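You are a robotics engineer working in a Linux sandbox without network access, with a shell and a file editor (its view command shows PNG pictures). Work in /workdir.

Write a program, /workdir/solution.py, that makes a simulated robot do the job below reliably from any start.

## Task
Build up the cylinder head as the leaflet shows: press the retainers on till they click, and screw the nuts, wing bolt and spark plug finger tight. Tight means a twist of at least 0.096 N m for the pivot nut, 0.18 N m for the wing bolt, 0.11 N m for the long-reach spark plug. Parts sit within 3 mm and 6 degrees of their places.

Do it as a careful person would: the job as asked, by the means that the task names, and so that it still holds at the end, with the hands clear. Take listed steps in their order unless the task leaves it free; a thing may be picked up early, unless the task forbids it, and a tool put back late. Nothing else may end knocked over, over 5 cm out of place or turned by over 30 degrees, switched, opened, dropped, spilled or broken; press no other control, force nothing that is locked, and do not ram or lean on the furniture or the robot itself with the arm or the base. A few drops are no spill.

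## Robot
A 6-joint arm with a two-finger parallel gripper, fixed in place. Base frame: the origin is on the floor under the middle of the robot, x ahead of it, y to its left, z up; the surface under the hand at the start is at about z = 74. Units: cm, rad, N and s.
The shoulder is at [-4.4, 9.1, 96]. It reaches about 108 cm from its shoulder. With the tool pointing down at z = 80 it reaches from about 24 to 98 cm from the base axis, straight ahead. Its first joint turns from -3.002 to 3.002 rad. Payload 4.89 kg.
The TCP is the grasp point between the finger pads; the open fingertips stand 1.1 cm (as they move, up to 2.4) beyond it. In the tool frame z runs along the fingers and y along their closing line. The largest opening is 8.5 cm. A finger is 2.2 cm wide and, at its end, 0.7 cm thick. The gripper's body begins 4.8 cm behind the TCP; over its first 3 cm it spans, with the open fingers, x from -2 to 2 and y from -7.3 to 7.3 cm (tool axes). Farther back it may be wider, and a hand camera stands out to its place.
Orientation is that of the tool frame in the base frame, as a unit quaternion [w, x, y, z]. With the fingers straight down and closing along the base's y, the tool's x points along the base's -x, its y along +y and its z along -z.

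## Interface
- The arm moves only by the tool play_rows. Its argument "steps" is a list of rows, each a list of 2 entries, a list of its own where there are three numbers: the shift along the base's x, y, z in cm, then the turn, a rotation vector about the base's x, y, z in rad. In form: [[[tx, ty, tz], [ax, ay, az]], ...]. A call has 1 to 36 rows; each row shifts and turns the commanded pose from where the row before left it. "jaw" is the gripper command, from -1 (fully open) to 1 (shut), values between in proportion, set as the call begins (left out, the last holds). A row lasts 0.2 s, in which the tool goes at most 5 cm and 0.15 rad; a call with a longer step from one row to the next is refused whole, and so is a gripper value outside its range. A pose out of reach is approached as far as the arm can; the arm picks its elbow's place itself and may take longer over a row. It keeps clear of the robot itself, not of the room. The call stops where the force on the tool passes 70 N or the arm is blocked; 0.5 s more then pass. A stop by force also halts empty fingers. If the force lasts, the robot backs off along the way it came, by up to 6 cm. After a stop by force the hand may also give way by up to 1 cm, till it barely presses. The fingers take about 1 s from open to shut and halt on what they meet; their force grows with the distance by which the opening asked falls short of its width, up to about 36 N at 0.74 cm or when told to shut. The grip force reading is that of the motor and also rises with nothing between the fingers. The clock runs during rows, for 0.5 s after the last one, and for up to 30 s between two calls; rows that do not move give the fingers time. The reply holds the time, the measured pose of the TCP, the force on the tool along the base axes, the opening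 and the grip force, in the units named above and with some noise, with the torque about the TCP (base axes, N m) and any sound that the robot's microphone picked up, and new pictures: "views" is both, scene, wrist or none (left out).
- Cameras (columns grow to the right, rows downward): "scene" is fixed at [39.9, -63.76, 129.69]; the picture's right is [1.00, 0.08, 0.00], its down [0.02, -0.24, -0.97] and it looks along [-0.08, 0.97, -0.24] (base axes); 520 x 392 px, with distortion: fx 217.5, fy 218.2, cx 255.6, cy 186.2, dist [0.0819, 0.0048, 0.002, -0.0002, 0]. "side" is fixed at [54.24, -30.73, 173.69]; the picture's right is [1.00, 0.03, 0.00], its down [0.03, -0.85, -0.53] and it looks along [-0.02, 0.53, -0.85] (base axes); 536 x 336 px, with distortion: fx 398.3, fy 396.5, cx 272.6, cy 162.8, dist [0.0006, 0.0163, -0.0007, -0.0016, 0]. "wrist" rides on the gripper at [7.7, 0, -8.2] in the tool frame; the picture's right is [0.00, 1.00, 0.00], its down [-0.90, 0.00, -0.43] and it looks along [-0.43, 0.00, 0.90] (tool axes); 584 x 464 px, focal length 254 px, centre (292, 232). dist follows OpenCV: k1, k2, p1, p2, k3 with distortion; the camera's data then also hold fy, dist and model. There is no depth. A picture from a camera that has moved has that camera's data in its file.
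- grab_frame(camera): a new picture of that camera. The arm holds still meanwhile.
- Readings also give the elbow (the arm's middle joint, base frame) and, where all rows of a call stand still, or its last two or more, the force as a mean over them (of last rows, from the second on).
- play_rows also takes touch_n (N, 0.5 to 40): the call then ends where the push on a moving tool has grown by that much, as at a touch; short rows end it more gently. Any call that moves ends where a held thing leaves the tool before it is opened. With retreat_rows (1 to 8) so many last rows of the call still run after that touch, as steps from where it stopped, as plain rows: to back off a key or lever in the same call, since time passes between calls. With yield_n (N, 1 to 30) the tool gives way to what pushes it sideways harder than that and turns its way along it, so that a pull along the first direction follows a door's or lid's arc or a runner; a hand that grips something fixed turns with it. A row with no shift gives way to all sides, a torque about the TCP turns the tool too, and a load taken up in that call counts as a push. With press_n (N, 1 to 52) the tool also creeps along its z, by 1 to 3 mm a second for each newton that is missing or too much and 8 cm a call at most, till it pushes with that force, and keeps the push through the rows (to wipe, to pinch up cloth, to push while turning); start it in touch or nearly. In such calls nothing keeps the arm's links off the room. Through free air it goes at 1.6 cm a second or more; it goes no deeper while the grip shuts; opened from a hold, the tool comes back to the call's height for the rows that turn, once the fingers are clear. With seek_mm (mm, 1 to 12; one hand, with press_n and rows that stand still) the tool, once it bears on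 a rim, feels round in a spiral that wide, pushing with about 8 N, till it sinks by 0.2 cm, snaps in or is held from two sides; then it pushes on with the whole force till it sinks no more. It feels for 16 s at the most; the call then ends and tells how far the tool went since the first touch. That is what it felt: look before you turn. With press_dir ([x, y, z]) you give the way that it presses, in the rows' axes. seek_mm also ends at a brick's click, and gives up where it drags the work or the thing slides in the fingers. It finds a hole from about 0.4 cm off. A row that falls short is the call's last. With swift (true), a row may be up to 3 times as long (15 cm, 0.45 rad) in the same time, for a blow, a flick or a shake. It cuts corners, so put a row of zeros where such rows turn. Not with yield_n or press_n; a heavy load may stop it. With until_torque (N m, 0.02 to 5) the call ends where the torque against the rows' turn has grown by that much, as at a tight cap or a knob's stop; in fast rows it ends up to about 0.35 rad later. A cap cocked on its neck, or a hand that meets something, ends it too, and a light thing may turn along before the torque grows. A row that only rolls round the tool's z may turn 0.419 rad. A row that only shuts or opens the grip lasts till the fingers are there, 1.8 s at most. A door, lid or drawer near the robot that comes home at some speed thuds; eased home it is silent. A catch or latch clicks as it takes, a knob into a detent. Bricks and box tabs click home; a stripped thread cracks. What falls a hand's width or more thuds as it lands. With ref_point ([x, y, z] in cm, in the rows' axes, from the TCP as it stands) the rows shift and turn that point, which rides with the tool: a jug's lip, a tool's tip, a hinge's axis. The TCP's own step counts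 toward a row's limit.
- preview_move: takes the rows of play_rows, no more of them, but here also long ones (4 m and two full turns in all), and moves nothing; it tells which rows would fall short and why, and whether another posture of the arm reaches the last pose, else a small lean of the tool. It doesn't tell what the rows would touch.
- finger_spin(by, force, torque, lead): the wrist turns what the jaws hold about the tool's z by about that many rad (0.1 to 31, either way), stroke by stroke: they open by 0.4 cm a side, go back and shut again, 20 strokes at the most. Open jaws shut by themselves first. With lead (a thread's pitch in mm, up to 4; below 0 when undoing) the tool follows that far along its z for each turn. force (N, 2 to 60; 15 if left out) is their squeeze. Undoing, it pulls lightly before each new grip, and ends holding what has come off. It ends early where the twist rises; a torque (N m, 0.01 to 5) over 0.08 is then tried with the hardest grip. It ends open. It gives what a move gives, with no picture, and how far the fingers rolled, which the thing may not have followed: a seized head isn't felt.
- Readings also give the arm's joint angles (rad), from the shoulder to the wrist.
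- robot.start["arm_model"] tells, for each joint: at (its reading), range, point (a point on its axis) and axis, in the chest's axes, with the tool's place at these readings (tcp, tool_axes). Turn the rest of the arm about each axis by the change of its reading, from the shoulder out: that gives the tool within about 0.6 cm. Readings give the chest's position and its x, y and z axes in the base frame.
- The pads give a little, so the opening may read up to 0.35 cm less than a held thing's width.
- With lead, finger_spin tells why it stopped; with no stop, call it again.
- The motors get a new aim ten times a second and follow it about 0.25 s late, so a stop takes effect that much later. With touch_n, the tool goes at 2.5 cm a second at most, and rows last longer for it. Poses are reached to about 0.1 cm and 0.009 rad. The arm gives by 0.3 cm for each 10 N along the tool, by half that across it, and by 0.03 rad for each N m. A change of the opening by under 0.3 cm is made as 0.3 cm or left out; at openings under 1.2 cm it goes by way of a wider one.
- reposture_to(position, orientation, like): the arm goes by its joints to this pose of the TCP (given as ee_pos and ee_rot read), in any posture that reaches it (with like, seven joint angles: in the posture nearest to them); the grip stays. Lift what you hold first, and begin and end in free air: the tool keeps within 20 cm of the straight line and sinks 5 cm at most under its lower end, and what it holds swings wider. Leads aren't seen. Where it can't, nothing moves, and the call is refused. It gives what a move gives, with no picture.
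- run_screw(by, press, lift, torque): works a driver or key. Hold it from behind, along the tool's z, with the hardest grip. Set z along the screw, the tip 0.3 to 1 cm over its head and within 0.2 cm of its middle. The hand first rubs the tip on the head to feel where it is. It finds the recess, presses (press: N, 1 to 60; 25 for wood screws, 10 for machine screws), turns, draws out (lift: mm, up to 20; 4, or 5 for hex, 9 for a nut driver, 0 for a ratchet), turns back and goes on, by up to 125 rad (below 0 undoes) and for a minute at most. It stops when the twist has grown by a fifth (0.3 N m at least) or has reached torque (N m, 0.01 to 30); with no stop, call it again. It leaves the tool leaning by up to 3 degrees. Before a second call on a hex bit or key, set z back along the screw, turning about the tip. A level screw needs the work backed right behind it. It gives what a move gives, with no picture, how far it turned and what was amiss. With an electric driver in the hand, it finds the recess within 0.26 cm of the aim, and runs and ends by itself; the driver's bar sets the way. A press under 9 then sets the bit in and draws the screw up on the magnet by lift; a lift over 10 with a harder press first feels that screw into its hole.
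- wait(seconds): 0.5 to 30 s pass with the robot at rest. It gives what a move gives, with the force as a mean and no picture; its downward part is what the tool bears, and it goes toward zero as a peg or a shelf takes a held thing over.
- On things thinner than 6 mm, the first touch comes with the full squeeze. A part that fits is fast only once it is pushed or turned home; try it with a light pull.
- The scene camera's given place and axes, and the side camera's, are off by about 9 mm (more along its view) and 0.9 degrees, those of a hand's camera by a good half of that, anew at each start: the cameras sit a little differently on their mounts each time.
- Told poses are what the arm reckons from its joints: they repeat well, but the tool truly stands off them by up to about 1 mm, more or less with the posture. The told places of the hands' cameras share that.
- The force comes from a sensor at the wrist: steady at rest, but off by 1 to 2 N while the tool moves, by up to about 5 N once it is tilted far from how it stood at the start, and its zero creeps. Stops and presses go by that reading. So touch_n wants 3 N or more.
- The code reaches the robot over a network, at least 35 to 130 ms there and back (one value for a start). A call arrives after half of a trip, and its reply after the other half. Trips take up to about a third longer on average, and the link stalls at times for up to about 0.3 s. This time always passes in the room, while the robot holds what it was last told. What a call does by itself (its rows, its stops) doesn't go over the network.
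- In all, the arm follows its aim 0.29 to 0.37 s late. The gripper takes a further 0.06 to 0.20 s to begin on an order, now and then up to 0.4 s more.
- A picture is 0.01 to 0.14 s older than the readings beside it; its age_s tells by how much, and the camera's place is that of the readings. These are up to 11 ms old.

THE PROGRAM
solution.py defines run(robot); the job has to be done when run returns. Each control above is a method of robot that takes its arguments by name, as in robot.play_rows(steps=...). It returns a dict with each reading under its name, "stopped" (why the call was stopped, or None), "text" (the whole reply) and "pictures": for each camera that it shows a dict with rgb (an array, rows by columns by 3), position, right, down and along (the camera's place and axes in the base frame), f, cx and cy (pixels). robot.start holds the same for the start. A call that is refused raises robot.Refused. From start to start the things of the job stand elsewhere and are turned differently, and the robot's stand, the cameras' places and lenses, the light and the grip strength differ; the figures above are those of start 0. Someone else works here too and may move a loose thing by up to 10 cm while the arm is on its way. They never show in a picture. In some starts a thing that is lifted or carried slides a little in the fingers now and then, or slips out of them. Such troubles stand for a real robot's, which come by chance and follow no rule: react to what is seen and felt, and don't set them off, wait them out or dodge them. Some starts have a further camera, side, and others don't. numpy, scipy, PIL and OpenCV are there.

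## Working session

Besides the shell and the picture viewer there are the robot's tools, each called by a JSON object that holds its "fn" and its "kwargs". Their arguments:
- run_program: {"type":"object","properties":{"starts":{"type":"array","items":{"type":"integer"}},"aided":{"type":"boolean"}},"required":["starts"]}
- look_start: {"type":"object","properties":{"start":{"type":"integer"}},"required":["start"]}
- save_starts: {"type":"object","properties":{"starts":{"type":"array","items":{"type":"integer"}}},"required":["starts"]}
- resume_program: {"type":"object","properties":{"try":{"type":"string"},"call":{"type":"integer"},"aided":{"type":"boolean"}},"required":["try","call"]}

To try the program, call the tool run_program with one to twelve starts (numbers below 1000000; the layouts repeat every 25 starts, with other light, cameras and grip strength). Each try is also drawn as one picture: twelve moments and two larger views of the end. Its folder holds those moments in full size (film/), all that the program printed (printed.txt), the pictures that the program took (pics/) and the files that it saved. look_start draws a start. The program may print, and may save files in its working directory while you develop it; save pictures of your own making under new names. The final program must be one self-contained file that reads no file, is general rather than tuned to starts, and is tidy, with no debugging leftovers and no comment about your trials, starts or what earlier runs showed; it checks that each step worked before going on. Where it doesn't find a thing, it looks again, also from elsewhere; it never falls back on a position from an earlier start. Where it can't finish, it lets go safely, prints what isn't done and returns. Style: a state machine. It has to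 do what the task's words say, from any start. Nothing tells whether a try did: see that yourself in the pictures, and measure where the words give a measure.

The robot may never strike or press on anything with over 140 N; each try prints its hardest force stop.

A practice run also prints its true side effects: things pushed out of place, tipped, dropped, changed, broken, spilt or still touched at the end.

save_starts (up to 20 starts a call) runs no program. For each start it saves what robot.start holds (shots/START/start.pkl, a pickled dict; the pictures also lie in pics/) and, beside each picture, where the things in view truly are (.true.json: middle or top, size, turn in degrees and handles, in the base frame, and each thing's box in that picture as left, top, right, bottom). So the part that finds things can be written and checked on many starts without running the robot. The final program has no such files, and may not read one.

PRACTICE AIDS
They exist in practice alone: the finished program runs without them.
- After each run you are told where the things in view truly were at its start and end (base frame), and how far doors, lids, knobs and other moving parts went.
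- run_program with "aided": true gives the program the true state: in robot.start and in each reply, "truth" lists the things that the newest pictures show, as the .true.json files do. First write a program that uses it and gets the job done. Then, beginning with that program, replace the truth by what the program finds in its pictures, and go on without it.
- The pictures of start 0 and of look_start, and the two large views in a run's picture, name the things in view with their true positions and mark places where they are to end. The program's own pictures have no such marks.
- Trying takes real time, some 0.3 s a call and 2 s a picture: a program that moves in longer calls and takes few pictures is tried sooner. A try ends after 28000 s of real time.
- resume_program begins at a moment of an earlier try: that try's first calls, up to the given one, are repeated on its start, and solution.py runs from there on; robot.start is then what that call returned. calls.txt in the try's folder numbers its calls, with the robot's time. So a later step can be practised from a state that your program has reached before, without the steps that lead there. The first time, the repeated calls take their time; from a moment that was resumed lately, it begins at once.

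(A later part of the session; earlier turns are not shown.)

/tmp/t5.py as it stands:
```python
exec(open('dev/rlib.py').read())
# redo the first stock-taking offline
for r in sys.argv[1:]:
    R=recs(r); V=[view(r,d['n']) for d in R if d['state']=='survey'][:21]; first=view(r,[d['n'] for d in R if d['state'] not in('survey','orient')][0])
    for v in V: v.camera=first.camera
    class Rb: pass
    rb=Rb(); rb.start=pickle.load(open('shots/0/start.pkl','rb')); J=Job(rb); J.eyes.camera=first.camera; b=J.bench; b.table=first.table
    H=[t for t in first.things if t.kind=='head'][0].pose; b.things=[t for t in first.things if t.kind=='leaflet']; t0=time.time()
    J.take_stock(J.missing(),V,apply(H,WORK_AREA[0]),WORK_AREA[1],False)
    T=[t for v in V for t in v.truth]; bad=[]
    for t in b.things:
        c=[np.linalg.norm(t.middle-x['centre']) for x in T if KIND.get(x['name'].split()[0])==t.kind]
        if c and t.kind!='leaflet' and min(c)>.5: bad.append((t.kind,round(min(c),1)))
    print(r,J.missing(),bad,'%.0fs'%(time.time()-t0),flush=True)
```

```bash
cd /workdir; sed -n 1,330p src/60_job*
```

```text
# ---------------------------------------------------------------------------------------------
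# The job
# ---------------------------------------------------------------------------------------------

TABLE_GUESS = 74.0
ANY_WAY = 15 * DEG
STROKE_END = 2.7
# Where a part is tried, along the fingers' closing line and across it, till it finds its way in.
PROBES = [(0, 0), (0, 0.16), (0, -0.16), (0.14, 0), (-0.14, 0), (0, 0.33), (0, -0.33),
          (0.16, 0.2), (-0.16, -0.2), (0.16, -0.2), (-0.16, 0.2), (0, 0.5), (0, -0.5)]
MOST_SETBACKS = 16


class Step:
    """A part and its place on the head. Its foot clears everything at 'clear', has to find its way
    in at 'entry', comes to rest at 'rests' (or up to 'slack' higher) and is home at 'ends'."""

    def __init__(self, kind, at, clear, entry, rests, slack, ends, period=ANY_WAY):
        self.kind, self.at, self.period = kind, at, period
        self.clear, self.entry, self.rests, self.slack, self.ends = clear, entry, rests, slack, ends


STEPS = (
    [Step("spring", (VALVE_X, y), STUD_TOP, 13.5, 10.03, 2.0, 10.03) for y in SIDES]
    + [Step("retainer", (VALVE_X, y), STUD_TOP, 13.5, 12.2, 0.7, 12.13) for y in SIDES]
    + [Step("rod", (SOCKET_X, y), STUD_TOP, 10.6, 3.45, 3.0, 3.45) for y in SIDES]
    + [Step("rocker", (0, y), STUD_TOP, STUD_TOP, 13.6, 1.2, 13.6, FULL) for y in SIDES]
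    + [Step("nut", (0, y), STUD_TOP, STUD_TOP, 15.65, 0.5, 15.0) for y in SIDES]
    + [Step("gasket", (0, 0), 16.3, 11.0, 10.9, 0.5, 10.03, np.pi),
       Step("cover", (0, 0), 16.3, 10.9, 10.3, 0.28, 10.3, np.pi),
       Step("bolt", (0, 0), 18.4, 18.4, 11.4, 0.4, 10.75),
       Step("plug", PLUG_HOLE, 8.5, 8.5, 7.15, 0.6, 6.55)])
LARGE = ("head", "rack", "cover", "gasket")


class Wrench:
    """How the fingers turn a threaded part: their tips' height over the table, the part's width
    there, their opening between strokes, the turn of a stroke, the most strokes, the twist to end
    at, the turn after which they fit the part again, their tilt, and how far they follow the part
    down per stroke."""

    def __init__(self, tips, width, opening, stroke, strokes, twist, period=ANY_WAY, tilt=0.0, sink=0.0):
        self.tips, self.width, self.opening = tips, width, opening
        self.stroke, self.strokes, self.twist = stroke, strokes, twist
        self.period, self.tilt, self.sink = period, tilt, sink


# The plug is run down by its insulator and tightened by its hexagon, which is close to the cover.
WRENCHES = {
    "nut": [Wrench(15.3, 1.7, 2.8, 300 * DEG, 13, 0.22, 60 * DEG)],
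    "bolt": [Wrench(19.62, 0.4, 4.6, 180 * DEG, 19, 0.34, np.pi, sink=0.06)],
    "plug": [Wrench(12.75, 1.1, 2.1, 305 * DEG, 7, 0.07),
             Wrench(9.5, 2.1, 3.2, 56 * DEG, 6, 0.25, tilt=12 * DEG)],
}

# Where the camera looks down from, in the head's frame, and how the hand is turned there.
SURVEY_HEIGHT = 30.0
INSPECTION_HEIGHT = 26.0
OVERVIEW_HEIGHT = 44.0
ALL_ROUND = (-135, -45, 45, 135)
SURVEY_SPOTS = ([(x, y, 0) for x, row in ((-25, (15, -15, -40)), (-5, (-40, -15, 15)), (12, (15, -15, -40)))
                 for y in row]
                + [(10, -50, 90), (10, -28, 90), (10, -8, 90), (10, 18, -90),
                   (-15, 18, -90), (-15, -8, -90), (-15, -28, -90), (-15, -48, 90)])
HEAD_SPOTS = [(-14, -2, 0), (0, 14, -90), (13, 3, -135), (13, -7, 135), (0, -19, 90)]
OUTER_SPOTS = [(-45, 25, 0), (-45, -15, 0), (-45, -55, 0), (-10, -68, 45), (-10, 42, -45)]
WORK_AREA = ((-3, -15, 0), 52)


class State(enum.Enum):
    ORIENT = enum.auto()
    SURVEY = enum.auto()
    CHOOSE = enum.auto()
    SEARCH = enum.auto()
    EXAMINE = enum.auto()
    LOOK = enum.auto()
    ALIGN = enum.auto()
    FETCH = enum.auto()
    PUT = enum.auto()
    FASTEN = enum.auto()
    CHECK = enum.auto()
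    RECOVER = enum.auto()
    SET_DOWN = enum.auto()
    FINISH = enum.auto()
    DONE = enum.auto()


class Job:
    """The state machine. Each state is the method of its name, and gives the next state."""

    def __init__(self, robot):
        self.arm = Arm(robot)
        self.bench = Bench(TABLE_GUESS)
        self.planner = Planner(self.arm, self.bench)
        self.eyes = Eyes(self.arm, self.bench)
        self.steps = list(STEPS)
        self.views, self.bench_record, self.head_record = [], [], []
        self.part = self.grasp = self.place = self.held = self.lost = None
        self.fast = self.jolted = False
        self.setback, self.setbacks, self.fumbles = None, 0, 0
        self.resume = State.ORIENT

    def run(self):
        state = State.ORIENT
        while state is not State.DONE:
            try:
                state = getattr(self, state.name.lower())()
            except Setback as setback:
                self.setback, self.setbacks = setback, self.setbacks + 1
                state = State.RECOVER if self.setbacks < MOST_SETBACKS + 3 else State.FINISH

    # ----- Moving and looking -----

    def travel(self, goal, opening=MAX_OPENING):
        self.arm.play(self.planner.route(goal, opening), rest=1, jaw=self.arm.jaw(opening))

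    def carry(self, goal):
        load = apply(self.held, self.part.points())
        self.arm.play(self.planner.route(goal, self.arm.width, [self.part], load), rest=1)

    def look_from(self, pose, opening=MAX_OPENING):
        self.travel(pose, opening)
        return self.eyes.snap()

    def look_from_all(self, poses):
        """Views from those of the poses that there is a way to."""
        views = []
        for pose in poses:
            with contextlib.suppress(NoWay):
                views.append(self.look_from(pose))
        if not views:
            raise Setback("there is no room to look from")
        return views

    def over(self, part):
        """The point from where the camera sees a part well."""
        return np.r_[part.middle[:2], part.top + 15 + 0.8 * part.shape.radius]

    def tour(self, origin, spots):
        """Views from over those of the spots that the camera can get to."""
        yaw = azimuth(origin[:3, 0])
        return self.look_from_all(
            self.planner.viewpoint(apply(origin, (x, y, SURVEY_HEIGHT)), yaw + turn * DEG) for x, y, turn in spots)

    def look_round(self, point, rolls):
        """Views with the hand straight over a point and the camera on several sides of it."""
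        straight = self.arm.kinematics.solve([frame(hand(0), point)])[2][0]
        rolls = sorted(rolls, reverse=self.arm.roll > 0)
        return self.look_from_all(frame(hand(straight - roll * DEG), point) for roll in rolls)

    def circle(self, point, aside):
        """Views with the camera on several sides of a point, looking in."""
        yaws = azimuth(point) + np.array(sorted(ALL_ROUND, reverse=self.arm.roll < 0)) * DEG
        return self.look_from_all(self.planner.viewpoint(point - aside * heading(yaw), yaw) for yaw in yaws)

    def record(self, views):
        """The views, each with the things as they stand in it."""
        stock = [Thing(thing.kind, thing.pose) for thing in self.bench.things]
        return [(view, stock) for view in views]

    def missing(self):
        """The kinds of the things that the job needs and whose places are not known."""
        needed = collections.Counter([step.kind for step in STEPS] + ["head", "rack"])
        return list((needed - collections.Counter(thing.kind for thing in self.bench.things)).elements())

    def take_stock(self, kinds, views, centre, half, fallen=True):
        """Adds to the bench those things of the kinds that the views show."""
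        bench, eyes = self.bench, self.eyes
        eyes.find([kind for kind in kinds if kind in LARGE], views, centre, half, 0.35, fallen)
        if bench.all("gasket") and not bench.all("stand"):
            bench.things.append(Thing("stand", shifted(bench.all("gasket")[0].pose, -STAND_HEIGHT * UP)))
        for kind in SHAFTS:
            for place in self.rack_holes(kind):
                if kind in kinds and kind in self.missing():
                    eyes.find_at(Thing(kind, place.pose), views)
        small = [kind for kind in self.missing() if kind in kinds and kind not in LARGE]
        eyes.find(small, views, centre, half, 0.18, fallen)

    def feel_table(self):
        """Touches the table lightly, as pictures leave its height open by a centimetre or so.
        Two spots have to agree, for something may have been put down on one of them."""
        rises = []
        for spot in self.planner.free_spots(2.0, self.arm.pose[:3, 3]):
            touching = frame(hand(azimuth(spot)), spot + fingertip(1.0) * UP)
            self.travel(shifted(touching, 7 * UP), 1.0)
            if self.arm.feel(shifted(touching, (min(rises, default=2.2) + 0.8) * UP), 0.4):
                self.arm.slide(APPROACH * UP)
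                continue
            if self.arm.feel(shifted(touching, -3 * UP)):
                rises.append(self.arm.pose[2, 3] - touching[2, 3])
            self.arm.slide(APPROACH * UP)
            lowest = sorted(rises)[:2]
            if len(lowest) == 2 and lowest[1] - lowest[0] < 0.2:
                self.eyes.raise_bench(np.mean(lowest))
                return
        raise Setback("the table is not where the pictures show it")

    # ----- Places -----

    def seat(self):
        """The place of the present step's part."""
        step = self.steps[0]
        pose = self.bench.head.pose @ level(*step.at, step.rests)
        if step.kind == "bolt":
            pose[:2, 3] = apply(self.bench.all("cover")[0].pose, (0, 0, 8))[:2]
        return Place("seat", pose, step.period, step.clear - step.rests, step.entry - step.rests, step.slack)

    def rack_holes(self, kind):
        """The rack's free holes for a part of that kind."""
        foot = 1.1 if kind == "plug" else 0.0
        poses = [rack.pose @ level(*at, foot) for rack in self.bench.all("rack") for at in RACK_HOLES.get(kind, ())]
        return [Place("rack", pose, ANY_WAY, 3 - foot, 3 - foot, 0.8) for pose in poses
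                if all(gap(pose, other.pose) > 0.6 or not other.upright for other in self.bench.all(kind))]

    def plan(self):
        """Chooses a grasp, and where to bring the part with it: to its seat if that can be done,
        else into the rack or to a spot on the table from where it can."""
        planner, part = self.planner, self.part
        goals = [self.seat()] + ([] if part.upright else self.rack_holes(part.kind))
        found = planner.choose(part, planner.easy_grasps(part), goals)
        for least in (LEAST_ROOM, BRUSHING):
            grasps = [] if found else planner.grasps(part, False, least)
            found = (found or planner.choose_rest(part, grasps, goals)
                     or planner.choose(part, planner.grasps(part, True, least), goals)
                     or planner.choose_rest(part, grasps, goals, righting=False))
        if found is None:
            raise Setback(f"the {NAMES[part.kind]} cannot be taken where it is")
        self.grasp, self.place = found

    # ----- States -----

    def orient(self):
        """Looks over the bench from high up till it has found the head and the leaflet behind it."""
        arm, bench, eyes = self.arm, self.bench, self.eyes
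        first, height = azimuth(arm.pose[:3, 3]), max(arm.pose[2, 3], TABLE_GUESS + 38)
        further = sorted(np.arange(-60, 61, 30) * DEG, key=lambda bearing: abs(bearing - first))
        self.views = [eyes.snap()]
        for bearing in [first] + further[1:]:
            side = -DEG if bearing > 0 else DEG
            self.views += [self.look_from(frame(hand(bearing + side * yaw),
                                                radius * heading(bearing + side * aside) + height * UP))
                           for radius, aside, yaw in ((55, 0, 0), (70, 10, 60))]
            bench.things = []
            bench.table = calibrate(eyes.camera, self.views) or TABLE_GUESS
            if (eyes.find(["head"], self.views, 65 * heading(bearing), 50, 0.4)
                    and eyes.find(["leaflet"], self.views, bench.head.middle, 60, 0.7)):
                head, leaflet = bench.things
                head.pose = max((head.pose @ level(0, 0, 0, k * np.pi / 2) for k in range(4)),
                                key=lambda pose: pose[:3, 0] @ leaflet.pose[:3, 0])
                return State.SURVEY
        raise Setback("the cylinder head was not found")

    def survey(self):
        """Looks at the whole work area, learns how the camera sits, and finds all things."""
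        bench, eyes = self.bench, self.eyes
        head, leaflet = bench.things
        views = self.tour(head.pose, SURVEY_SPOTS)
        close = self.look_round(apply(head.pose, (0, 0, STUD_TOP + 6)), ALL_ROUND)
        table = calibrate(eyes.camera, self.views + views + close) or bench.table
        leaflet.pose, bench.table = shifted(leaflet.pose, (table - bench.table) * UP), table
        eyes.settle(leaflet, eyes.best_views(leaflet, self.views + views), 1.0)
        self.views, bench.things = [], [leaflet]
        self.take_stock(self.missing(), views + close, apply(head.pose, WORK_AREA[0]), WORK_AREA[1], False)
        if not bench.all("head"):
            raise Setback("the cylinder head was not found")
        eyes.settle(bench.head, close, 0.1)
        bench.outline_area()
        self.feel_table()
        self.bench_record = self.record(views)
        self.head_record = self.record(self.look_round(apply(head.pose, INSPECTION_HEIGHT * UP), ALL_ROUND))
        self.resume, self.setbacks = State.CHOOSE, 0
        return State.SEARCH if self.missing() else State.CHOOSE

    def choose(self):
        """Takes the nearest part for the leaflet's next step."""
        self.resume = State.CHOOSE
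        if not self.steps or self.setbacks >= MOST_SETBACKS:
            return State.FINISH
        parts = self.bench.loose(self.steps[0].kind)
        if not parts or self.lost is not None:
            return State.SEARCH
        if self.part not in parts:
            self.part = min(parts, key=lambda part: gap(part.pose, self.bench.head.pose))
        return State.LOOK

    def search(self):
        """Looks over the work area for what is missing. A lost part may lie on anything, so for it
        earlier pictures are taken again to see what has changed; the cover shows by its colour."""
        bench, eyes, kind = self.bench, self.eyes, self.steps[0].kind
        centre, half = apply(bench.head.pose, WORK_AREA[0]), WORK_AREA[1]
        spot, record, self.resume = self.lost, self.bench_record + self.head_record, State.CHOOSE
        if spot is None:
            spots = SURVEY_SPOTS + HEAD_SPOTS + OUTER_SPOTS * (self.setbacks > 1)
            views = self.tour(bench.head.pose @ level(*(3 * heading(2.4 * self.setbacks))), spots)
            half += 18 * (self.setbacks > 1)
        else:
            views = self.look_from_all(before.tool for before, _ in record
                                       if self.planner.clearance([before.tool], MAX_OPENING)[0] > 1)
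        eyes.review(views)
        known, self.lost = bench.all(kind), None
        if spot is not None:
            self.take_stock([other for other in self.missing() if other != kind], views, centre, half)
        if spot is not None and kind != "cover":
            changes = [Change(*min(record, key=lambda entry: abs(entry[0].tool - view.tool).sum()), view, bench)
                       for view in views]
            eyes.find_askew(kind, changes, spot)
        self.take_stock(self.missing(), views, centre, half)
        if kind == "cover" and not bench.loose(kind):
            point = bench.head.middle if spot is None else spot
            views = self.circle(np.r_[point[:2], bench.table + OVERVIEW_HEIGHT], 16)
            eyes.find_askew(kind, [Silhouette(view, kind) for view in views], point)
        found = [thing for thing in bench.all(kind) if thing not in known]
        if found:
            self.part = found[0]
            return State.EXAMINE
        if spot is None and not bench.loose(kind):
            raise Setback(f"the {NAMES[kind]} was not found")
        return State.CHOOSE if spot is None else State.SEARCH

    def examine(self):
        """Looks at a part from all round to see how it lies."""
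        part, point = self.part, self.part.middle
        self.resume = State.CHOOSE
        if part.upright and part.kind in SHAFTS and not part.askew:
            return State.LOOK
        views = self.circle(self.over(part), 7)
        if self.eyes.identify(part, views) < 0.28:
            self.bench.mirages.append(point)
```

```bash
cd /workdir; sed -n 330,620p src/60_job*; cat dev/log.py
```

```text
            self.bench.mirages.append(point)
            return self.lose(point)
        self.views = views
        return State.FETCH

    def lose(self, point):
        """Gives up the part's place. Till it is found the hand keeps well above the head, where it may lie."""
        bench, part = self.bench, self.part
        bench.things.remove(part)
        if np.hypot(*(point - bench.head.middle)[:2]) < 12 + part.shape.radius:
            cover = Shape([prism(oblong(6, 6.5), 0, STUD_TOP + 1.3 * part.shape.radius)])
            bench.unseen, self.jolted = [Thing("unseen", bench.head.pose, cover)], True
        self.setback, self.setbacks = Setback(f"the {NAMES[part.kind]} is lost"), self.setbacks + 1
        self.part, self.held, self.lost = None, None, point
        return State.SEARCH if self.setbacks < MOST_SETBACKS else State.FINISH

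    def look(self):
        """Looks from above whether the part is still where it was."""
        part = self.part
        yaw, aside = azimuth(part.middle), 12 if part.upright and part.kind in SHAFTS else 0
        self.views = [self.look_from(self.planner.viewpoint(self.over(part) - aside * heading(yaw), yaw))]
        return State.FETCH if self.eyes.confirm(part, self.views) else self.lose(part.middle)

    def align(self):
        """A falling part may have knocked a rocker round. Before the cover hides it, the fingers
        close on its cup end to turn it back."""
        arm, bench = self.arm, self.bench
        self.jolted, self.resume = False, State.LOOK
        views = self.look_round(apply(bench.head.pose, INSPECTION_HEIGHT * UP), ALL_ROUND)
        for rocker in bench.all("rocker"):
            goal = rocker.pose
            seen = self.eyes.inspect(rocker, views, [goal @ level(0, 0, 0, turn * DEG) for turn in (0, -7, 7)])
            turn, rocker.pose = rotvec(rocker.pose[:3, :3] @ goal[:3, :3].T)[2], goal
            if seen > 0.35 and abs(turn) > 3 * DEG:
                poses = [frame(hand(azimuth(side * goal[:3, 0])), apply(goal, (SOCKET_X, 0, 0.6 + fingertip(1.5))))
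                         for side in (1, -1)]
                pose = poses[abs(arm.kinematics.solve(poses)[2]).argmin()]
                self.travel(shifted(pose, APPROACH * UP), 3.2)
                if not (arm.feel(shifted(pose, UP), 0.4) or arm.feel(pose, 0.15)):
                    arm.set_jaws(0)
                self.jolted = self.setbacks < MOST_SETBACKS / 2
                raise Setback("a rocker arm stands askew")
        return State.LOOK

    def fetch(self):
        """Looks at the part from close by till the hand stands right for it, grips it and lifts it."""
        arm, part, self.resume = self.arm, self.part, State.EXAMINE
        self.bench.unseen = []
        if self.jolted and part.kind == "cover" and part.upright and not part.askew:
            return State.ALIGN
        for looks in itertools.count():
            self.plan()
            ready = shifted(self.grasp.pose, APPROACH * UP)
            if looks == 3 or looks and len(line(arm.pose, ready, 0.7)) <= 2:
                break
            self.views.append(self.look_from(ready, self.grasp.opening))
            if not self.eyes.confirm(part, self.views):
                raise Setback(f"the {NAMES[part.kind]} is not as it seemed")
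        grasp = self.grasp
        self.travel(ready, grasp.opening)
        if arm.feel(shifted(grasp.pose, UP), 0.4) or arm.feel(grasp.pose, 0.15):
            if arm.pose[2, 3] > grasp.pose[2, 3] + max(0.25, grasp.depth - 0.45):
                raise Setback(f"the fingers met something beside the {NAMES[part.kind]}")
            arm.slide(0.12 * UP)
        arm.set_jaws(0)
        if not max(0.2, grasp.hold.width - 0.4) < arm.width < grasp.hold.width + 0.3:
            raise Setback(f"the fingers did not close on the {NAMES[part.kind]}")
        self.held, self.fumbles = grasp.centred(inverse(arm.pose) @ part.pose), 0
        if arm.slide(4 * UP, 0.5, touch_n=15):
            self.held = None
            raise Setback(f"the {NAMES[part.kind]} is caught")
        return State.PUT if self.planner.placements(part, grasp, self.held, self.place, 0.0) else State.SET_DOWN

    def put(self):
        """Carries the part over its place, lowers it in, and lets go unless it is to be turned."""
        arm, part, place = self.arm, self.part, self.place
        pose = self.planner.placements(part, self.grasp, self.held, place, -np.inf)[0]
        self.carry(shifted(pose, (place.clear + HOVER) * UP) @ inverse(self.held))
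        arm.sounds = []
        self.insert(pose)
        part.pose = shifted(pose, -LET_GO * UP) if place.name == "table" else pose
        if place.name == "seat" and part.kind in ("nut", "plug") and self.grasp.hold.fits == "upright":
            self.start_thread()
        self.held, self.setback, part.askew = None, None, False
        arm.set_jaws(self.grasp.release)
        arm.slide(-RETREAT * arm.pose[:3, 2], 0.7)
        self.setbacks += place.name == "table"
        if self.setbacks >= MOST_SETBACKS:
            return State.FINISH
        return {"seat": State.FASTEN, "rack": State.LOOK, "table": State.EXAMINE}[place.name]

    def insert(self, pose):
        """Lowers the held part to the pose; where it meets a rim, tries again a little aside."""
        arm, height = self.arm, self.place.entry
        self.held = self.eyes.in_hand(self.part, self.held, self.grasp.hold, isinstance(self.setback, Missed))
        axes = rot(azimuth(arm.pose[:3, 1]) * UP)
        for along, across in PROBES:
            tool = shifted(pose, axes @ (along, across, 0)) @ inverse(self.held)
            if not any(arm.feel(shifted(tool, (height + rise) * UP), rise / 2 + 0.05) for rise in (0.7, 0.3)):
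                arm.feel(shifted(tool, -0.6 * UP), force=TOUCH if self.place.name == "table" else FIRM_TOUCH)
            if arm.width < 0.15:
                raise Slip("the part slipped out of the fingers")
            height = (arm.pose @ self.held)[2, 3] - pose[2, 3]
            if height < self.place.slack:
                return
            arm.slide(0.9 * UP, 0.3)
        raise Missed(f"the {NAMES[self.part.kind]} did not go into its place")

    def start_thread(self):
        """Turns the held part back and then on, under a light push, till a pull no longer lifts it."""
        arm = self.arm
        for _ in range(3):
            yaw = azimuth(arm.pose[:3, 0])
            for end in (-STROKE_END, STROKE_END):
                arm.turn(end - arm.roll, arm.pose[:3, 3], 0.3, press_n=TOUCH)
            self.part.pose = self.part.pose @ level(0, 0, 0, azimuth(arm.pose[:3, 0]) - yaw)
            if arm.feel(shifted(arm.pose, 0.9 * UP)):
                return
            arm.feel(shifted(arm.pose, -1.4 * UP))
        raise Missed(f"the {NAMES[self.part.kind]} does not take its thread")

    def fasten(self):
        """Presses a retainer home, or screws a threaded part down."""
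        self.resume, self.fast = State.CHECK, False
        if self.part.kind == "retainer":
            self.fast = self.press()
        elif self.part.kind in WRENCHES:
            for wrench in WRENCHES[self.part.kind]:
                tight = self.screw(wrench)
            self.fast = tight
        else:
            self.fast = True
        return State.CHECK

    def press(self):
        """Pushes the retainer down its stem with the fingertips. Tells whether it clicked."""
        arm = self.arm
        top = self.part.pose[:3, 3] + 1.07 * UP
        touching = frame(hand(tilt_and_yaw(arm.pose)[1]), top + fingertip(1.1) * UP)
        arm.set_jaws(1.1)
        arm.go(shifted(touching, 1.2 * UP))
        unloaded = arm.force[2]
        arm.feel(shifted(touching, -0.5 * UP))
        while (not arm.heard("snap") and abs(arm.force[2] - unloaded) < 52
               and arm.pose[2, 3] > touching[2, 3] - 0.8):
            arm.slide(-0.25 * UP, 0.13, rest=2)
        arm.slide(6 * UP, 0.7)
        return arm.heard("snap")

    def wrench_pose(self, wrench):
        """The tool pose at which a stroke begins."""
        pose = self.part.pose
        tips = np.r_[pose[:2, 3], self.bench.table + wrench.tips]
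        if wrench.tilt:
            rotation = hand(azimuth(self.bench.head.pose[:3, 1]) + wrench.stroke / 2, -wrench.tilt)
            return frame(rotation, tips + 0.55 * UP - 1.9 * rotation[:, 2])
        origin = tips + fingertip(2.0) * UP
        yaws = azimuth(pose[:3, 0]) + np.arange(0, FULL, wrench.period)
        poses = [frame(hand(yaw), origin) for yaw in yaws]
        rolls = self.arm.kinematics.solve(poses)[2]
        return poses[np.argmin(abs(rolls - (STROKE_END - wrench.stroke)) + 9 * (abs(rolls) > STROKE_END))]

    def screw(self, wrench):
        """Turns the part in strokes. Tells whether it took the wrench's twist."""
        arm, name = self.arm, NAMES[self.part.kind]
        last = self.wrench_pose(wrench)
        rise = max(0, self.part.pose[2, 3] - self.bench.table - self.steps[0].ends) if wrench.sink else 0
        start = shifted(last, rise * UP)
        self.travel(shifted(start, 6 * UP), wrench.opening)
        if arm.feel(shifted(start, UP), 0.3) or arm.feel(start, 0.2):
            raise Setback(f"the fingers did not get round the {name}")
        unloaded = arm.twist(4)
        tight = False
        for _ in range(wrench.strokes):
            arm.set_jaws(0)
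            if arm.width < 0.6 * wrench.width:
                raise Setback(f"the {name} is not on its thread")
            tight = self.wind(wrench, wrench.stroke if wrench.tilt else STROKE_END - arm.roll, unloaded)
            arm.set_jaws(wrench.opening)
            if tight:
                break
            rise = max(0, rise - wrench.sink)
            start = shifted(last, rise * UP)
            arm.turn(-wrench.stroke, self.pivot(wrench), 0.14 if wrench.tilt else 0.4)
            arm.go(start if wrench.tilt else frame(hand(tilt_and_yaw(arm.pose)[1]), start[:3, 3]))
        arm.slide(6 * UP, 0.8)
        return tight

    def pivot(self, wrench):
        return self.part.pose[:3, 3] if wrench.tilt else self.arm.pose[:3, 3]

    def wind(self, wrench, angle, unloaded):
        """One stroke: quickly till the part resists, then bit by bit. Tells whether it is tight."""
        arm, end, careful, twist = self.arm, self.arm.roll + angle, 0, 0.0
        while end - arm.roll > 0.08:
            if not careful:
                step = 0.05 if wrench.tilt else 0.3
                careful = 6 * arm.turn(end - arm.roll, self.pivot(wrench), step, until_torque=0.06)
                continue
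            arm.turn(0.035 if twist > wrench.twist / 2 else 0.06, self.pivot(wrench), 0.1)
            before, twist = twist, arm.torque - unloaded
            if min(before, twist) > wrench.twist:
                return True
            careful -= twist < 0.05
        return False

    def check(self):
        """Looks whether the part sits where it should."""
        part, step, name = self.part, self.steps[0], NAMES[self.part.kind]
        goal = shifted(part.pose, (self.bench.table + step.ends - part.pose[2, 3]) * UP)
        point = np.r_[part.middle[:2], self.bench.table + INSPECTION_HEIGHT]
        views = self.look_round(point, (-90, 0) if part.kind == "plug" else ALL_ROUND)
        turns = (0, *TWINS.get(part.kind, ())) if part.kind in (*WRENCHES, "rocker") else (0,)
        starts = [goal @ level(0, 0, rise, turn * DEG) for turn in turns for rise in (0, 0.6)]
        if self.eyes.inspect(part, views, starts) < {"rod": 0.15, "plug": 0.25}.get(part.kind, 0.35):
            return self.lose(part.middle)
        offset = part.middle - apply(goal, part.shape.middle)
        turn = rotvec(part.pose[:3, :3] @ goal[:3, :3].T) * [1, 1, part.kind not in WRENCHES]
        in_line = np.hypot(*offset[:2]) < 0.3 and np.linalg.norm(turn) < min(3 + self.setbacks, 5) * DEG
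        if in_line and part.kind in (*WRENCHES, "retainer") and not (self.fast and offset[2] < 0.4):
            part.pose, self.resume = shifted(part.pose, -offset * [1, 1, 0]), State.FASTEN
            raise Setback(f"the {name} is not fast")
        if not in_line or offset[2] > (0.9 if part.kind == "rod" else 0.3):
            self.resume = State.CHOOSE
            raise Setback(f"the {name} does not sit right")
        if part.kind != "cover":
            part.pose = goal
        part.fitted, self.setbacks, self.bench.mirages = True, 0, []
        self.head_record = self.record(views)
        self.steps.pop(0)
        return State.CHOOSE

    def recover(self):
        """Gets the hand clear after a setback, and takes the step up again."""
        arm = self.arm
        if self.held is None:
            if self.resume is State.EXAMINE and self.grasp:
                self.part.failed_grasps.append(self.grasp.pose)
            arm.set_jaws(max(arm.opening, arm.width + 0.8))
            arm.go(self.planner.way_out(APPROACH), 0.7)
            return self.resume if self.setbacks < MOST_SETBACKS else State.FINISH
        pose = arm.pose @ self.held
        if isinstance(self.setback, Slip):
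            self.held = None
            if self.place.name == "seat" and gap(pose, self.place.pose) < 1.2:
                self.part.pose, self.fast, self.resume = self.place.pose, False, State.CHECK
            else:
                self.resume = self.lose(apply(pose, self.part.shape.middle))
            return State.RECOVER
        rise = self.place.pose[2, 3] + self.place.clear + HOVER - pose[2, 3]
        arm.go(self.planner.way_out(max(2.0, rise)), 0.5)
        self.fumbles += 1
        return State.PUT if self.fumbles == 1 and self.setbacks < MOST_SETBACKS else State.SET_DOWN

    def set_down(self):
        """Chooses a place for a held part that is to be taken afresh, if need be the one it came from."""
        part, planner = self.part, self.planner
        part.pose = self.arm.pose @ self.held
        former = Place("table", shifted(self.grasp.pose @ self.held, LET_GO * UP), FULL, 2.0, 0.6, 1.0)
        places = itertools.chain(self.rack_holes(part.kind), planner.rests(part), planner.rests(part, False))
        self.place = next((place for place in places if planner.fits(part, self.grasp, self.held, place)), former)
        return State.PUT

    def finish(self):
        """Lowers and lets go of a part that is still held, takes the hand clear, and tells what is not done."""
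        arm = self.arm
        if self.steps:
            print(f"Not done, as {self.setback}:", ", ".join(NAMES[step.kind] for step in self.steps))
        if self.held is not None:
            with contextlib.suppress(Setback):
                arm.feel(shifted(arm.pose, (self.bench.table - arm.pose[2, 3]) * UP), 0.3)
            with contextlib.suppress(Setback):
                arm.set_jaws(self.grasp.release)
        with contextlib.suppress(Setback):
            arm.go(self.planner.way_out(max(0, self.bench.table + 34 - arm.pose[2, 3])), 2.0)
        return State.DONE


def run(robot):
    Job(robot).run()


import pickle,time,traceback,os,resource
np.set_printoptions(precision=2,suppress=True,linewidth=200)
def f2(v): return '('+','.join('%.2f'%x for x in np.ravel(v))+')'
class Dev(Job):
    def __init__(s,robot):
        super().__init__(robot)
        s.out=open('log.txt','w'); s.n=0; s.truth=[]; s.saved=[]; s.notes=[]
        arm,eyes=s.arm,s.eyes
        if ONLY: s.steps=[x for x in s.steps if x.kind in ONLY]
        call=arm.call
        def logged(rows,**o):
            s.n+=1
            try: return call(rows,**o)
            finally:
                r=arm.reply
                if 'views' in o:
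                    new=r.get('truth',[]); s.truth=new+[x for x in s.truth if s.state in('search','examine') and all(np.linalg.norm(np.subtract(x['centre'],y['centre']))>.3 for y in new)]
                s.out.write('    #%d t%.0f n%d %s p%s w%.2f f%s tq%.2f r%.2f %s %s\n'%(s.n,r['t'],len(rows),o or '',f2(arm.pose[:3,3]),arm.width,f2(arm.force),r['torque'][2],arm.roll,(r['stopped'] or '')[:45],[l for l in r['text'].splitlines() if l.startswith('heard')] or ''))
                if 'heard' in r['text'] and 'snap' not in r['text']: s.note([l for l in r['text'].splitlines() if l.startswith('heard')][0])
        arm.call=logged
        snap=eyes.snap
        def snapped():
            v=snap(); v.n=s.n
            s.saved.append(dict(n=s.n,state=s.state,pic={k:(cv2.imencode('.jpg',x,[cv2.IMWRITE_JPEG_QUALITY,97,cv2.IMWRITE_JPEG_SAMPLING_FACTOR,cv2.IMWRITE_JPEG_SAMPLING_FACTOR_444])[1] if k=='rgb' else x) for k,x in arm.reply['pictures']['wrist'].items()},pose=arm.pose.copy(),width=arm.width,truth=s.truth,offset=eyes.camera.offset.copy(),table=s.bench.table,
                things=[(t.kind,t.pose.copy(),t.fitted,t is s.part) for t in s.bench.things],held=None if s.held is None else s.held.copy()))
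            return v
        eyes.snap=snapped
        ih=eyes.in_hand
        def in_hand(part,held,*a):
            new=ih(part,held,*a); d=new[:3,3]-held[:3,3]
            s.log('HAND %s change%s rot%s prior-err %s err %s'%(part.kind,f2(d),f2(rotvec(new[:3,:3]@held[:3,:3].T)/DEG),s.err(Thing(part.kind,arm.pose@held),arm.pose),s.err(Thing(part.kind,arm.pose@new),arm.pose)))
            return new
        eyes.in_hand=in_hand
        cf=eyes.confirm
        def confirm(t,views):
            m=t.middle; ok=cf(t,views)
            s.log('CONF %s %s like %.2f moved%s err %s'%(t.kind,ok,likeness(outlines(t,views[-1:],s.bench.things),t.pose[None])[0],f2(t.middle-m),s.err(t)))
            return ok
        eyes.confirm=confirm
        fa=eyes.find_askew
        def find_askew(kind,ch,c):
            s.log('MASKS '+' '.join('%.0f'%(100*x.mask.mean()) for x in ch)); pickle.dump(s.saved,open('views.pkl','wb'))
            n=len(s.bench.things); fa(kind,ch,c); t=s.bench.things[-1]
            s.log('ASKEW '+('%.2f err %s'%(eyes.merit(t,eyes.best_views(t,[x.view for x in ch])),s.err(t)) if len(s.bench.things)>n else 'none'))
        eyes.find_askew=find_askew
        idf=eyes.identify
        def identify(t,views):
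            l=idf(t,views); s.log('IDENT #%d %.2f %s err %s'%(s.n,l,'askew' if t.askew else '',s.err(t))); return l
        eyes.identify=identify
        ins=eyes.inspect
        def inspect(t,views,starts):
            p=starts[0]; l=ins(t,views,starts); H=s.bench.head.pose
            s.log('INSP %s like %.2f off%s rot%s err %s truth %s'%(t.kind,l,f2((t.pose[:3,3]-p[:3,3])@H[:3,:3]),f2(rotvec(t.pose[:3,:3]@p[:3,:3].T)/DEG),s.err(t),s.raw(t)))
            return l
        eyes.inspect=inspect
    def match(s,t):
        c=[x for x in s.truth if KIND.get(x['name'].split()[0])==t.kind]
        return min(c,key=lambda x:np.linalg.norm(np.array(x['centre'])-t.middle)) if c else None
    def raw(s,t):
        x=s.match(t)
        return x and '%s y%.0f t%.0f'%(x['centre'],x['yaw'],x['tilt'])
    def err(s,t,tool=None):
        x=s.match(t)
        if not x: return '-'
        m=t.shape.middle.copy()
        if t.kind=='rocker': m[0]=0.05
        d=apply(t.pose,m)-x['centre']
        if tool is not None: d=d@tool[:3,:3]
        return '%s tilt %.0f/%.0f'%(f2(d),np.degrees(np.arccos(np.clip(t.pose[2,2],-1,1))),x['tilt'])
    def log(s,text): s.out.write(text+'\n'); s.out.flush()
    def note(s,text): s.log('NOTE '+text); s.notes.append('#%d %s'%(s.n,text.replace('the ','')[:60]))
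    def plan(s):
        t0=time.process_time(); super().plan(); g=s.grasp
        s.log('PLAN %s -> %s hold %d tilt %.0f open %.1f cost %.1f cpu %.1f'%(s.part.kind,s.place.name,HOLDS[s.part.kind].index(g.hold),np.degrees(np.arccos(-g.pose[2,2])),g.opening,g.cost,time.process_time()-t0))
    def insert(s,pose):
        n=s.n
        try: super().insert(pose)
        finally:
            if s.held is not None:
                d=(s.arm.pose@s.held)[:3,3]-pose[:3,3]
                s.log('INS %s %s calls %d d%s'%(s.part.kind,s.place.name,s.n-n,f2(d)))
                if s.n-n>9: s.notes.append('%s/%s %d calls'%(s.part.kind,s.place.name,s.n-n))
    def take_stock(s,kinds,views,*a):
        before=list(s.bench.things); super().take_stock(kinds,views,*a)
        if kinds: s.log('STOCK '+'; '.join('%s %.2f %s'%(t.kind,s.eyes.merit(t,s.eyes.best_views(t,views)) if t.kind!='stand' else 0,f2(t.middle)) for t in s.bench.things if t not in before)+' MISSING %s'%s.missing())
    def feel_table(s):
        z=s.bench.table; super().feel_table(); s.log('TABLE %.2f -> %.2f head %s yaw %.2f cam %s'%(z,s.bench.table,f2(s.bench.head.pose[:3,3]),azimuth(s.bench.head.pose[:3,0])/DEG,f2(s.eyes.camera.offset*[1,1,1,57,57,57])))
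    def run(s):
        for st in State:
            name=st.name.lower()
            if hasattr(s,name):
                def wrapped(f=getattr(s,name),name=name):
                    s.state=name; s.truth=[] if name in('search','examine') else s.truth; s.log('== %s #%d %s cpu %.0f rss %d'%(name,s.n,s.steps[0].kind if s.steps else '',time.process_time(),resource.getrusage(0).ru_maxrss//1024))
                    if name=='search': s.note('search '+s.steps[0].kind)
                    try: return f()
                    except Setback as e: s.note('%s(%s): %s'%(name,s.steps[0].kind if s.steps else '',e)); raise
                setattr(s,name,wrapped)
        try: super().run()
        except Exception: traceback.print_exc(limit=-3); s.log(traceback.format_exc())
        finally:
            s.log('END '+'; '.join('%s %s y%.0f t%.0f'%(x['name'],x['centre'],x['yaw'],x['tilt']) for x in s.truth)); pickle.dump(s.saved,open('views.pkl','wb')); s.out.close()
            print('left',len(s.steps),'calls',s.n,'cpu %.0f'%time.process_time(),'rss',resource.getrusage(0).ru_maxrss//1024,'|',' | '.join(s.notes)[:420])
def run(robot): Dev(robot).run()
```

```bash
cd /workdir; cp -r src dev/src_v6; ls runs | tail -15; cat dev/ed.py; cat dev/story.sh; cat dev/rlib.py; cat dev/t5.py; cat dev/hb.py; df -h /workdir | tail -1
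```

```text
046_start1015
047_start1002
047_start1013
048_start1016
048_start1017
048_start1018
048_start1019
048_start1020
048_start1021
048_start1022
048_start1023
048_start1024
048_start1030
048_start1032
048_start1034
import re
def sub(f,a,b,n=1):
    s=open(f).read(); assert s.count(a)>=1,(f,a); assert n==0 or s.count(a)==n,(f,a,s.count(a)); open(f,'w').write(s.replace(a,b))
def between(f,a,b,new):
    s=open(f).read(); i=s.index(a); j=s.index(b,i); open(f,'w').write(s[:i]+new+s[j:])
#!/bin/bash
# story.sh run... : the events round drops and setbacks
for r in "$@"; do echo "--- $r"; awk '/^(DROP|NOTE)/{on=1} on&&/^(DROP|NOTE|STOCK|PLAN|INS |GIVEUP|INSP|CONF .* False|ASKEW|IDENT|Traceback|.*Error)/{print} /^INSP/{on=0}' /workdir/runs/*$r/log.txt | grep -v "heard: thud\|NOTE search" | sed 's/ cpu [0-9.]*//; s/ open [0-9.]*//; s/ MISSING//; s/ rot(.*//; s/ calls//; s/\(\.[0-9]\)[0-9]/\1/g; s/the //g' | uniq | cut -c1-${W:-110} | tr '\n' '|' | sed 's/|DROP/\nDROP/g; s/|/ | /g'; echo; done
import sys,pickle,glob,time,os; sys.path.insert(0,'dev')
for f in sorted(glob.glob('src/[1-9]*.py'))+['dev/aidlib.py']: exec(compile(open(f).read(),f,'exec'))
exec(open('dev/vlib.py').read().split("def overlay")[1].join(["def overlay",""]).split("def others")[0])
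np.set_printoptions(precision=2,suppress=True,linewidth=200)
def rundir(r): return glob.glob('runs/%s'%r)[0] if '_' in r else r
_c={}
def recs(r):
    if r not in _c: _c.clear(); _c[r]=pickle.load(open('runs/%s/views.pkl'%r,'rb'))
    return _c[r]
def view(r,n,offset=None):
    R=recs(r); d=[x for x in R if x['n']==n][0]; cam=Camera()
    for x in R:
        if x['n']<=n:
            p=x['pic']; cam.mounts.append(inverse(x['pose'])@frame(Rotation.from_matrix(np.array([p['right'],p['down'],p['along']]).T).as_matrix(),p['position']))
    p=dict(d['pic']); p['rgb']=cv2.imdecode(p['rgb'],1)
    v=View(cam,p,d['pose'],d['width']); cam.offset=d['offset'].copy() if offset is None else offset
    v.n=n; v.truth=d['truth']; v.held=d['held']; v.state=d['state']; v.table=d['table']; v.things=[]; v.part=None; v.width=d['width']
    for k,pose,fitted,me in d['things']:
        t=Thing(k,pose); t.fitted=fitted; v.things.append(t)
        if me: v.part=t
    if v.held is not None and v.part: v.part.pose=v.tool@v.held
    return v
def show(items,cols=3,R=None,S=1,all=False):
    ims=[]
    for r,n in items:
        v=view(r,n); T=v.things if all or v.part is None else [v.part]
        im=overlay(v,T,v.things,None if R is None else v.part.middle,R or 0,S,1.15)
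        cv2.putText(im,'%s #%d'%(r[-6:],n),(4,14),0,.5,(255,255,0),1); ims.append(im)
    grid(ims,cols)
def changes_at(r,n):
    """Changes of the compare state that began at call n."""
    R=recs(r); after=[]
    for d in R:
        if d['n']>n:
            if d['state']!='compare': break
            after.append(d)
    out=[]; b=Bench(after[0]['table']); V=[view(r,d['n']) for d in after]; b.things=V[0].things
    for d,v in zip(after,V):
        c=[x for x in R if x['n']<n and x['state'] in('check','survey') and np.linalg.norm(x['pose']-d['pose'])<.35]
        ok=[x for x in c if x['state']=='survey' or R[R.index(x) if 0 else [y['n'] for y in R].index(x['n'])]]
        ref=None
        for x in c[::-1]:
            nxt=[y for y in R if y['n']>x['n'] and y['state'] not in('check','survey','orient')][0]
            if x['state']=='survey' or nxt['state']=='look': ref=x; break
        st=view(r,nxt['n']); bv=view(r,ref['n'],v.camera.offset)
        if ref['state']=='survey': bv.camera=v.camera
        ch=Change(bv,st.things,v,b); ch.before=bv; out.append(ch)
    return out,b
def true_part(r,n,kind,b):
    T={}
    for d in recs(r):
        if n-12<d['n']<n+30 and d['state'] in('search','compare'):
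            for t in d['truth']:
                if KIND.get(t['name'].split()[0])==kind and all(np.linalg.norm(t['centre']-x.middle)>.7 for x in b.all(kind)): T=t
    return T
class Rb: pass
def job_at(r,n):
    """A job in the state of the record n."""
    v=view(r,n); rb=Rb(); rb.start=pickle.load(open('shots/%d/start.pkl'%(int(r.split('start')[1])%25),'rb'))
    J=Job(rb); J.bench.things=view(r,[d['n'] for d in recs(r) if d['state'] not in('orient','survey')][0]).things; J.bench.table=v.table; J.bench.outline_area(); J.bench.things=v.things; J.arm.pose=v.tool; J.arm.width=v.width; J.part=v.part; J.eyes.camera=v.camera
    J.arm.roll=J.arm.kinematics.solve([v.tool])[2][0]
    while J.part is not None and J.steps[0].kind!=J.part.kind: J.steps.pop(0)
    return J
def why(J,poses):
    K=J.arm.kinematics; poses=np.asarray(poses); fine,first,last,links=K.solve(poses); along=poses[:,:3,2]
    out=np.stack([np.cos(first),np.sin(first),0*first],1); side=np.cross(UP,out); w=links[:,0]-K.base
    for p,f,l,s,ww,o in zip(poses,fine,last,(side*along).sum(1),w,out): print(p[:3,3],'tilt %.0f'%np.degrees(np.arccos(-p[2,2])),f,'last %.2f side %.2f fwd %.0f reach %.1f/%.1f'%(l,s,ww@o,np.hypot(ww@o,ww[2]),K.upper+K.fore))
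def nearest(J,pose,opening):
    balls=hand_balls(opening); links=J.arm.kinematics.solve([pose])[3][0]
    P=np.vstack([apply(pose,balls[:,:3]),links]); R=np.r_[balls[:,3],np.full(len(links),ARM_RADIUS)]
    o=[(float((t.distance(P)-R).min()),t.kind,int((t.distance(P)-R).argmin())-len(P)) for t in J.bench.things]
    return ['%.2f %s ball%d'%x for x in sorted(o)[:2]],'table %.2f'%(P[:,2]-R-J.bench.table).min()
def search_at(r,n):
    """Job, changes of the search that began after call n."""
    R=recs(r); after=[]
    for d in R:
        if d['n']>n:
            if d['state']!='search' or len(after)>=21 or (after and any(np.linalg.norm(d['pose']-x['pose'])<.3 for x in after)): break
            after.append(d)
    J=job_at(r,after[0]['n']); out=[]; log=open('runs/%s/log.txt'%r).read()
    for d in after:
        c=[x for x in R if x['n']<n-9 and x['state'] in('check','survey') and np.linalg.norm(x['pose']-d['pose'])<.35]
        if not c: continue
        ref=c[-1]; v=view(r,d['n']); bv=view(r,ref['n'],v.camera.offset); bv.camera=v.camera
        nxt=[y for y in R if y['n']>ref['n'] and y['state'] not in('check','survey','orient')][0]
        ch=Change(bv,view(r,nxt['n']).things,v,J.bench); ch.before=bv; ch.raw=v; out.append(ch)
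    return J,out
exec(open('dev/rlib.py').read())
import resource,cProfile,pstats
r,n=sys.argv[1],int(sys.argv[2]); kind=sys.argv[3]
J,ch=search_at(r,n)
print(len(ch),[t.kind for t in J.bench.things], resource.getrusage(0).ru_maxrss//1024)
t0=time.time()
p=cProfile.Profile(); p.enable()
J.eyes.find_askew(kind,ch,np.array(eval(sys.argv[4]),float))
p.disable(); print(time.time()-t0, resource.getrusage(0).ru_maxrss//1024, J.bench.things[-1].kind,J.bench.things[-1].middle)
pstats.Stats(p).sort_stats('cumtime').print_stats(8)
exec(open('dev/hlib.py').read())
B=[h for h in HH if h['kind']=='bolt' and h['truth'] and h['truth']['tilt']<20]
for h in B:
    v=hview(h); start=v.tool@h['held']; axes=v.tool[:3,:3]; wing=h['width']>2
    E=Eyes(None,None); E.snap=lambda:v
    new=v.tool@E.in_hand(Thing('bolt',start),h['held'],HOLDS['bolt'][1 if wing else 2],False)
    ax2=np.array([np.cross(axes[:,1],start[:3,2]),axes[:,1],start[:3,2]]).T
    print('%s#%d w%.1f t%.0f sl%.0f prior %s new %s rot %s tip %s'%(h['r'][-8:],h['n'],h['width'],h['truth']['tilt'],np.degrees(np.arccos(-h['held'][2,2])),herr(h,start,v.tool),herr(h,new,v.tool),(rotvec(new[:3,:3]@start[:3,:3].T)@ax2/DEG)[:2].round(1),(new[:3,3]-start[:3,3])@ax2))
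/dev/vda        252G   12G   71G  14% /
```

```bash
cd /workdir; W=120 dev/story.sh 048_start1034 | cut -c1-3000; grep -n "^== \|^NOTE\|^STOCK" runs/048_start1034/log.txt | awk 'NR>0' | grep -n -i "note\|stock\|cover" | cut -c1-260 | head -30; cat runs/048_start1034/printed.txt; cat dev/lay.py | head -30
```

```text
--- 048_start1034
NOTE orient(spring): a move was refused: row 1 steps farther than a row can; nothing moved | STOCK gasket 0.8 (53.9,20.9,75.6); cover 0.7 (71.3,24.4,78.0); head 0.6 (60.9,-2.1,82.0); rack 0.7 (68.8,-29.5,75.6); st | PLAN spring -> seat hold 0 tilt 0 cost 0.0 | NOTE fetch(spring): fingers met something beside valve spring | IDENT #84 0.8  err (0.0,-0.0,0.0) tilt 0/0 | PLAN spring -> seat hold 0 tilt 0 cost 0.0 | INS spring seat 4 d(0.0,0.0,0.0) | INSP spring like 0.8 off(0.0,0.0,-0.0) | NOTE fetch(spring): fingers met something beside valve spring | IDENT #125 0.8  err (-0.0,-0.0,-0.0) tilt 0/0 | PLAN spring -> seat hold 0 tilt 0 cost 0.0 | INS spring seat 4 d(0.0,0.0,0.0) | INSP spring like 0.8 off(-0.0,-0.0,-0.0) | STOCK cover 0.7 (71.2,19.1,77.9) [] | IDENT #607 0.8  err (-0.0,0.0,-0.0) tilt 0/0 | PLAN cover -> seat hold 1 tilt 0 cost 0.0 | INS cover seat 4 d(0.0,-0.0,-0.1) | INSP cover like 0.8 off(-0.0,-0.0,-0.1) | NOTE fetch(plug): spark plug is not as it seemed | IDENT #821 0.5  err (-0.0,-0.0,0.0) tilt 90/90 | PLAN plug -> table hold 1 tilt 0 cost 0.2 | INS plug table 4 d(0.0,0.0,-0.1) | IDENT #844 0.5  err (0.0,-0.0,0.0) tilt 90/90 | PLAN plug -> seat hold 1 tilt 45 cost 0.0 | INS plug seat 4 d(-0.0,0.0,0.0) | INSP plug like 0.4 off(-0.0,-0.0,0.0) | 
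2:4:NOTE orient(spring): a move was refused: row 1 steps farther than a row can; nothing moved
3:5:== recover #2 spring cpu 1 rss 125
6:57:STOCK gasket 0.80 (53.96,20.99,75.66); cover 0.71 (71.32,24.40,78.09); head 0.68 (60.99,-2.10,82.09); rack 0.75 (68.89,-29.54,75.63); stand 0.00 (53.96,20.99,74.82); rod 0.51 (68.97,-22.06,79.37); rod 0.48 (68.98,-26.55,79.40); spring 0.71 (64.61,11.85,75
10:89:NOTE fetch(spring): the fingers met something beside the valve spring
11:90:== recover #74 spring cpu 40 rss 381
20:151:NOTE fetch(spring): the fingers met something beside the valve spring
21:152:== recover #115 spring cpu 43 rss 381
84:733:== choose #557 cover cpu 80 rss 381
85:734:== look #557 cover cpu 80 rss 381
86:738:== search #559 cover cpu 80 rss 381
87:739:NOTE search cover
88:780:STOCK cover 0.73 (71.24,19.17,77.94) MISSING []
89:781:== examine #599 cover cpu 88 rss 394
90:791:== fetch #607 cover cpu 91 rss 394
91:803:== put #615 cover cpu 92 rss 394
92:813:== fasten #622 cover cpu 96 rss 394
93:814:== check #622 cover cpu 96 rss 394
109:1042:NOTE fetch(plug): the spark plug is not as it seemed
110:1043:== recover #811 plug cpu 121 rss 394
left 0 calls 931 cpu 135 rss 394 | #2 orient(spring): a move was refused: row 1 steps farther than | #74 fetch(spring): fingers met something beside valve spring | #115 fetch(spring): fingers met something beside valve spring | #559 search cover | bolt/rack 16 calls | #811 fetch(plug): spark plug is not as it seemed
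import sys; sys.path.insert(0,'dev')
from m3 import *
SH={'green':'spring','push':'rod','rocker':'rocker','cork':'gasket','red':'cover','spring':'retainer','pivot':'nut','wing':'bolt','long-reach':'plug','cylinder':'leaflet'}
def kind(t): return SH.get(t['name'].split()[0],t['name'])
def layout(i):
    T=truth(i%25)
    rods=[t for t in T if t['name']=='push rod']
    a=np.radians(rods[0]['yaw']+90); Rm=np.array([[np.cos(a),-np.sin(a)],[np.sin(a),np.cos(a)]])
    q=[Rm.T@np.array(t['centre'][:2]) for t in rods]; r1=max(q,key=lambda v:v[1])
    H=Rm@(r1-[8,-22])
    return T,H,a,Rm
if __name__=='__main__':
    for i in range(25):
        T,H,a,Rm=layout(i)
        s=f'{i} H({H[0]:.0f},{H[1]:.0f}) {np.degrees(a):.0f}: '
        for t in sorted(T,key=kind):
            k=kind(t)
            if k in('rod','gasket','leaflet'): continue
            v=Rm.T@(np.array(t['centre'][:2])-H)
            s+=f"{k[:3]}({v[0]:.0f},{v[1]:.0f}"+(f",{(t['yaw']-np.degrees(a)+180)%360-180:.0f}" if k in('bolt','plug','rocker') else '')+') '
        print(s)
    print(T[0])
```

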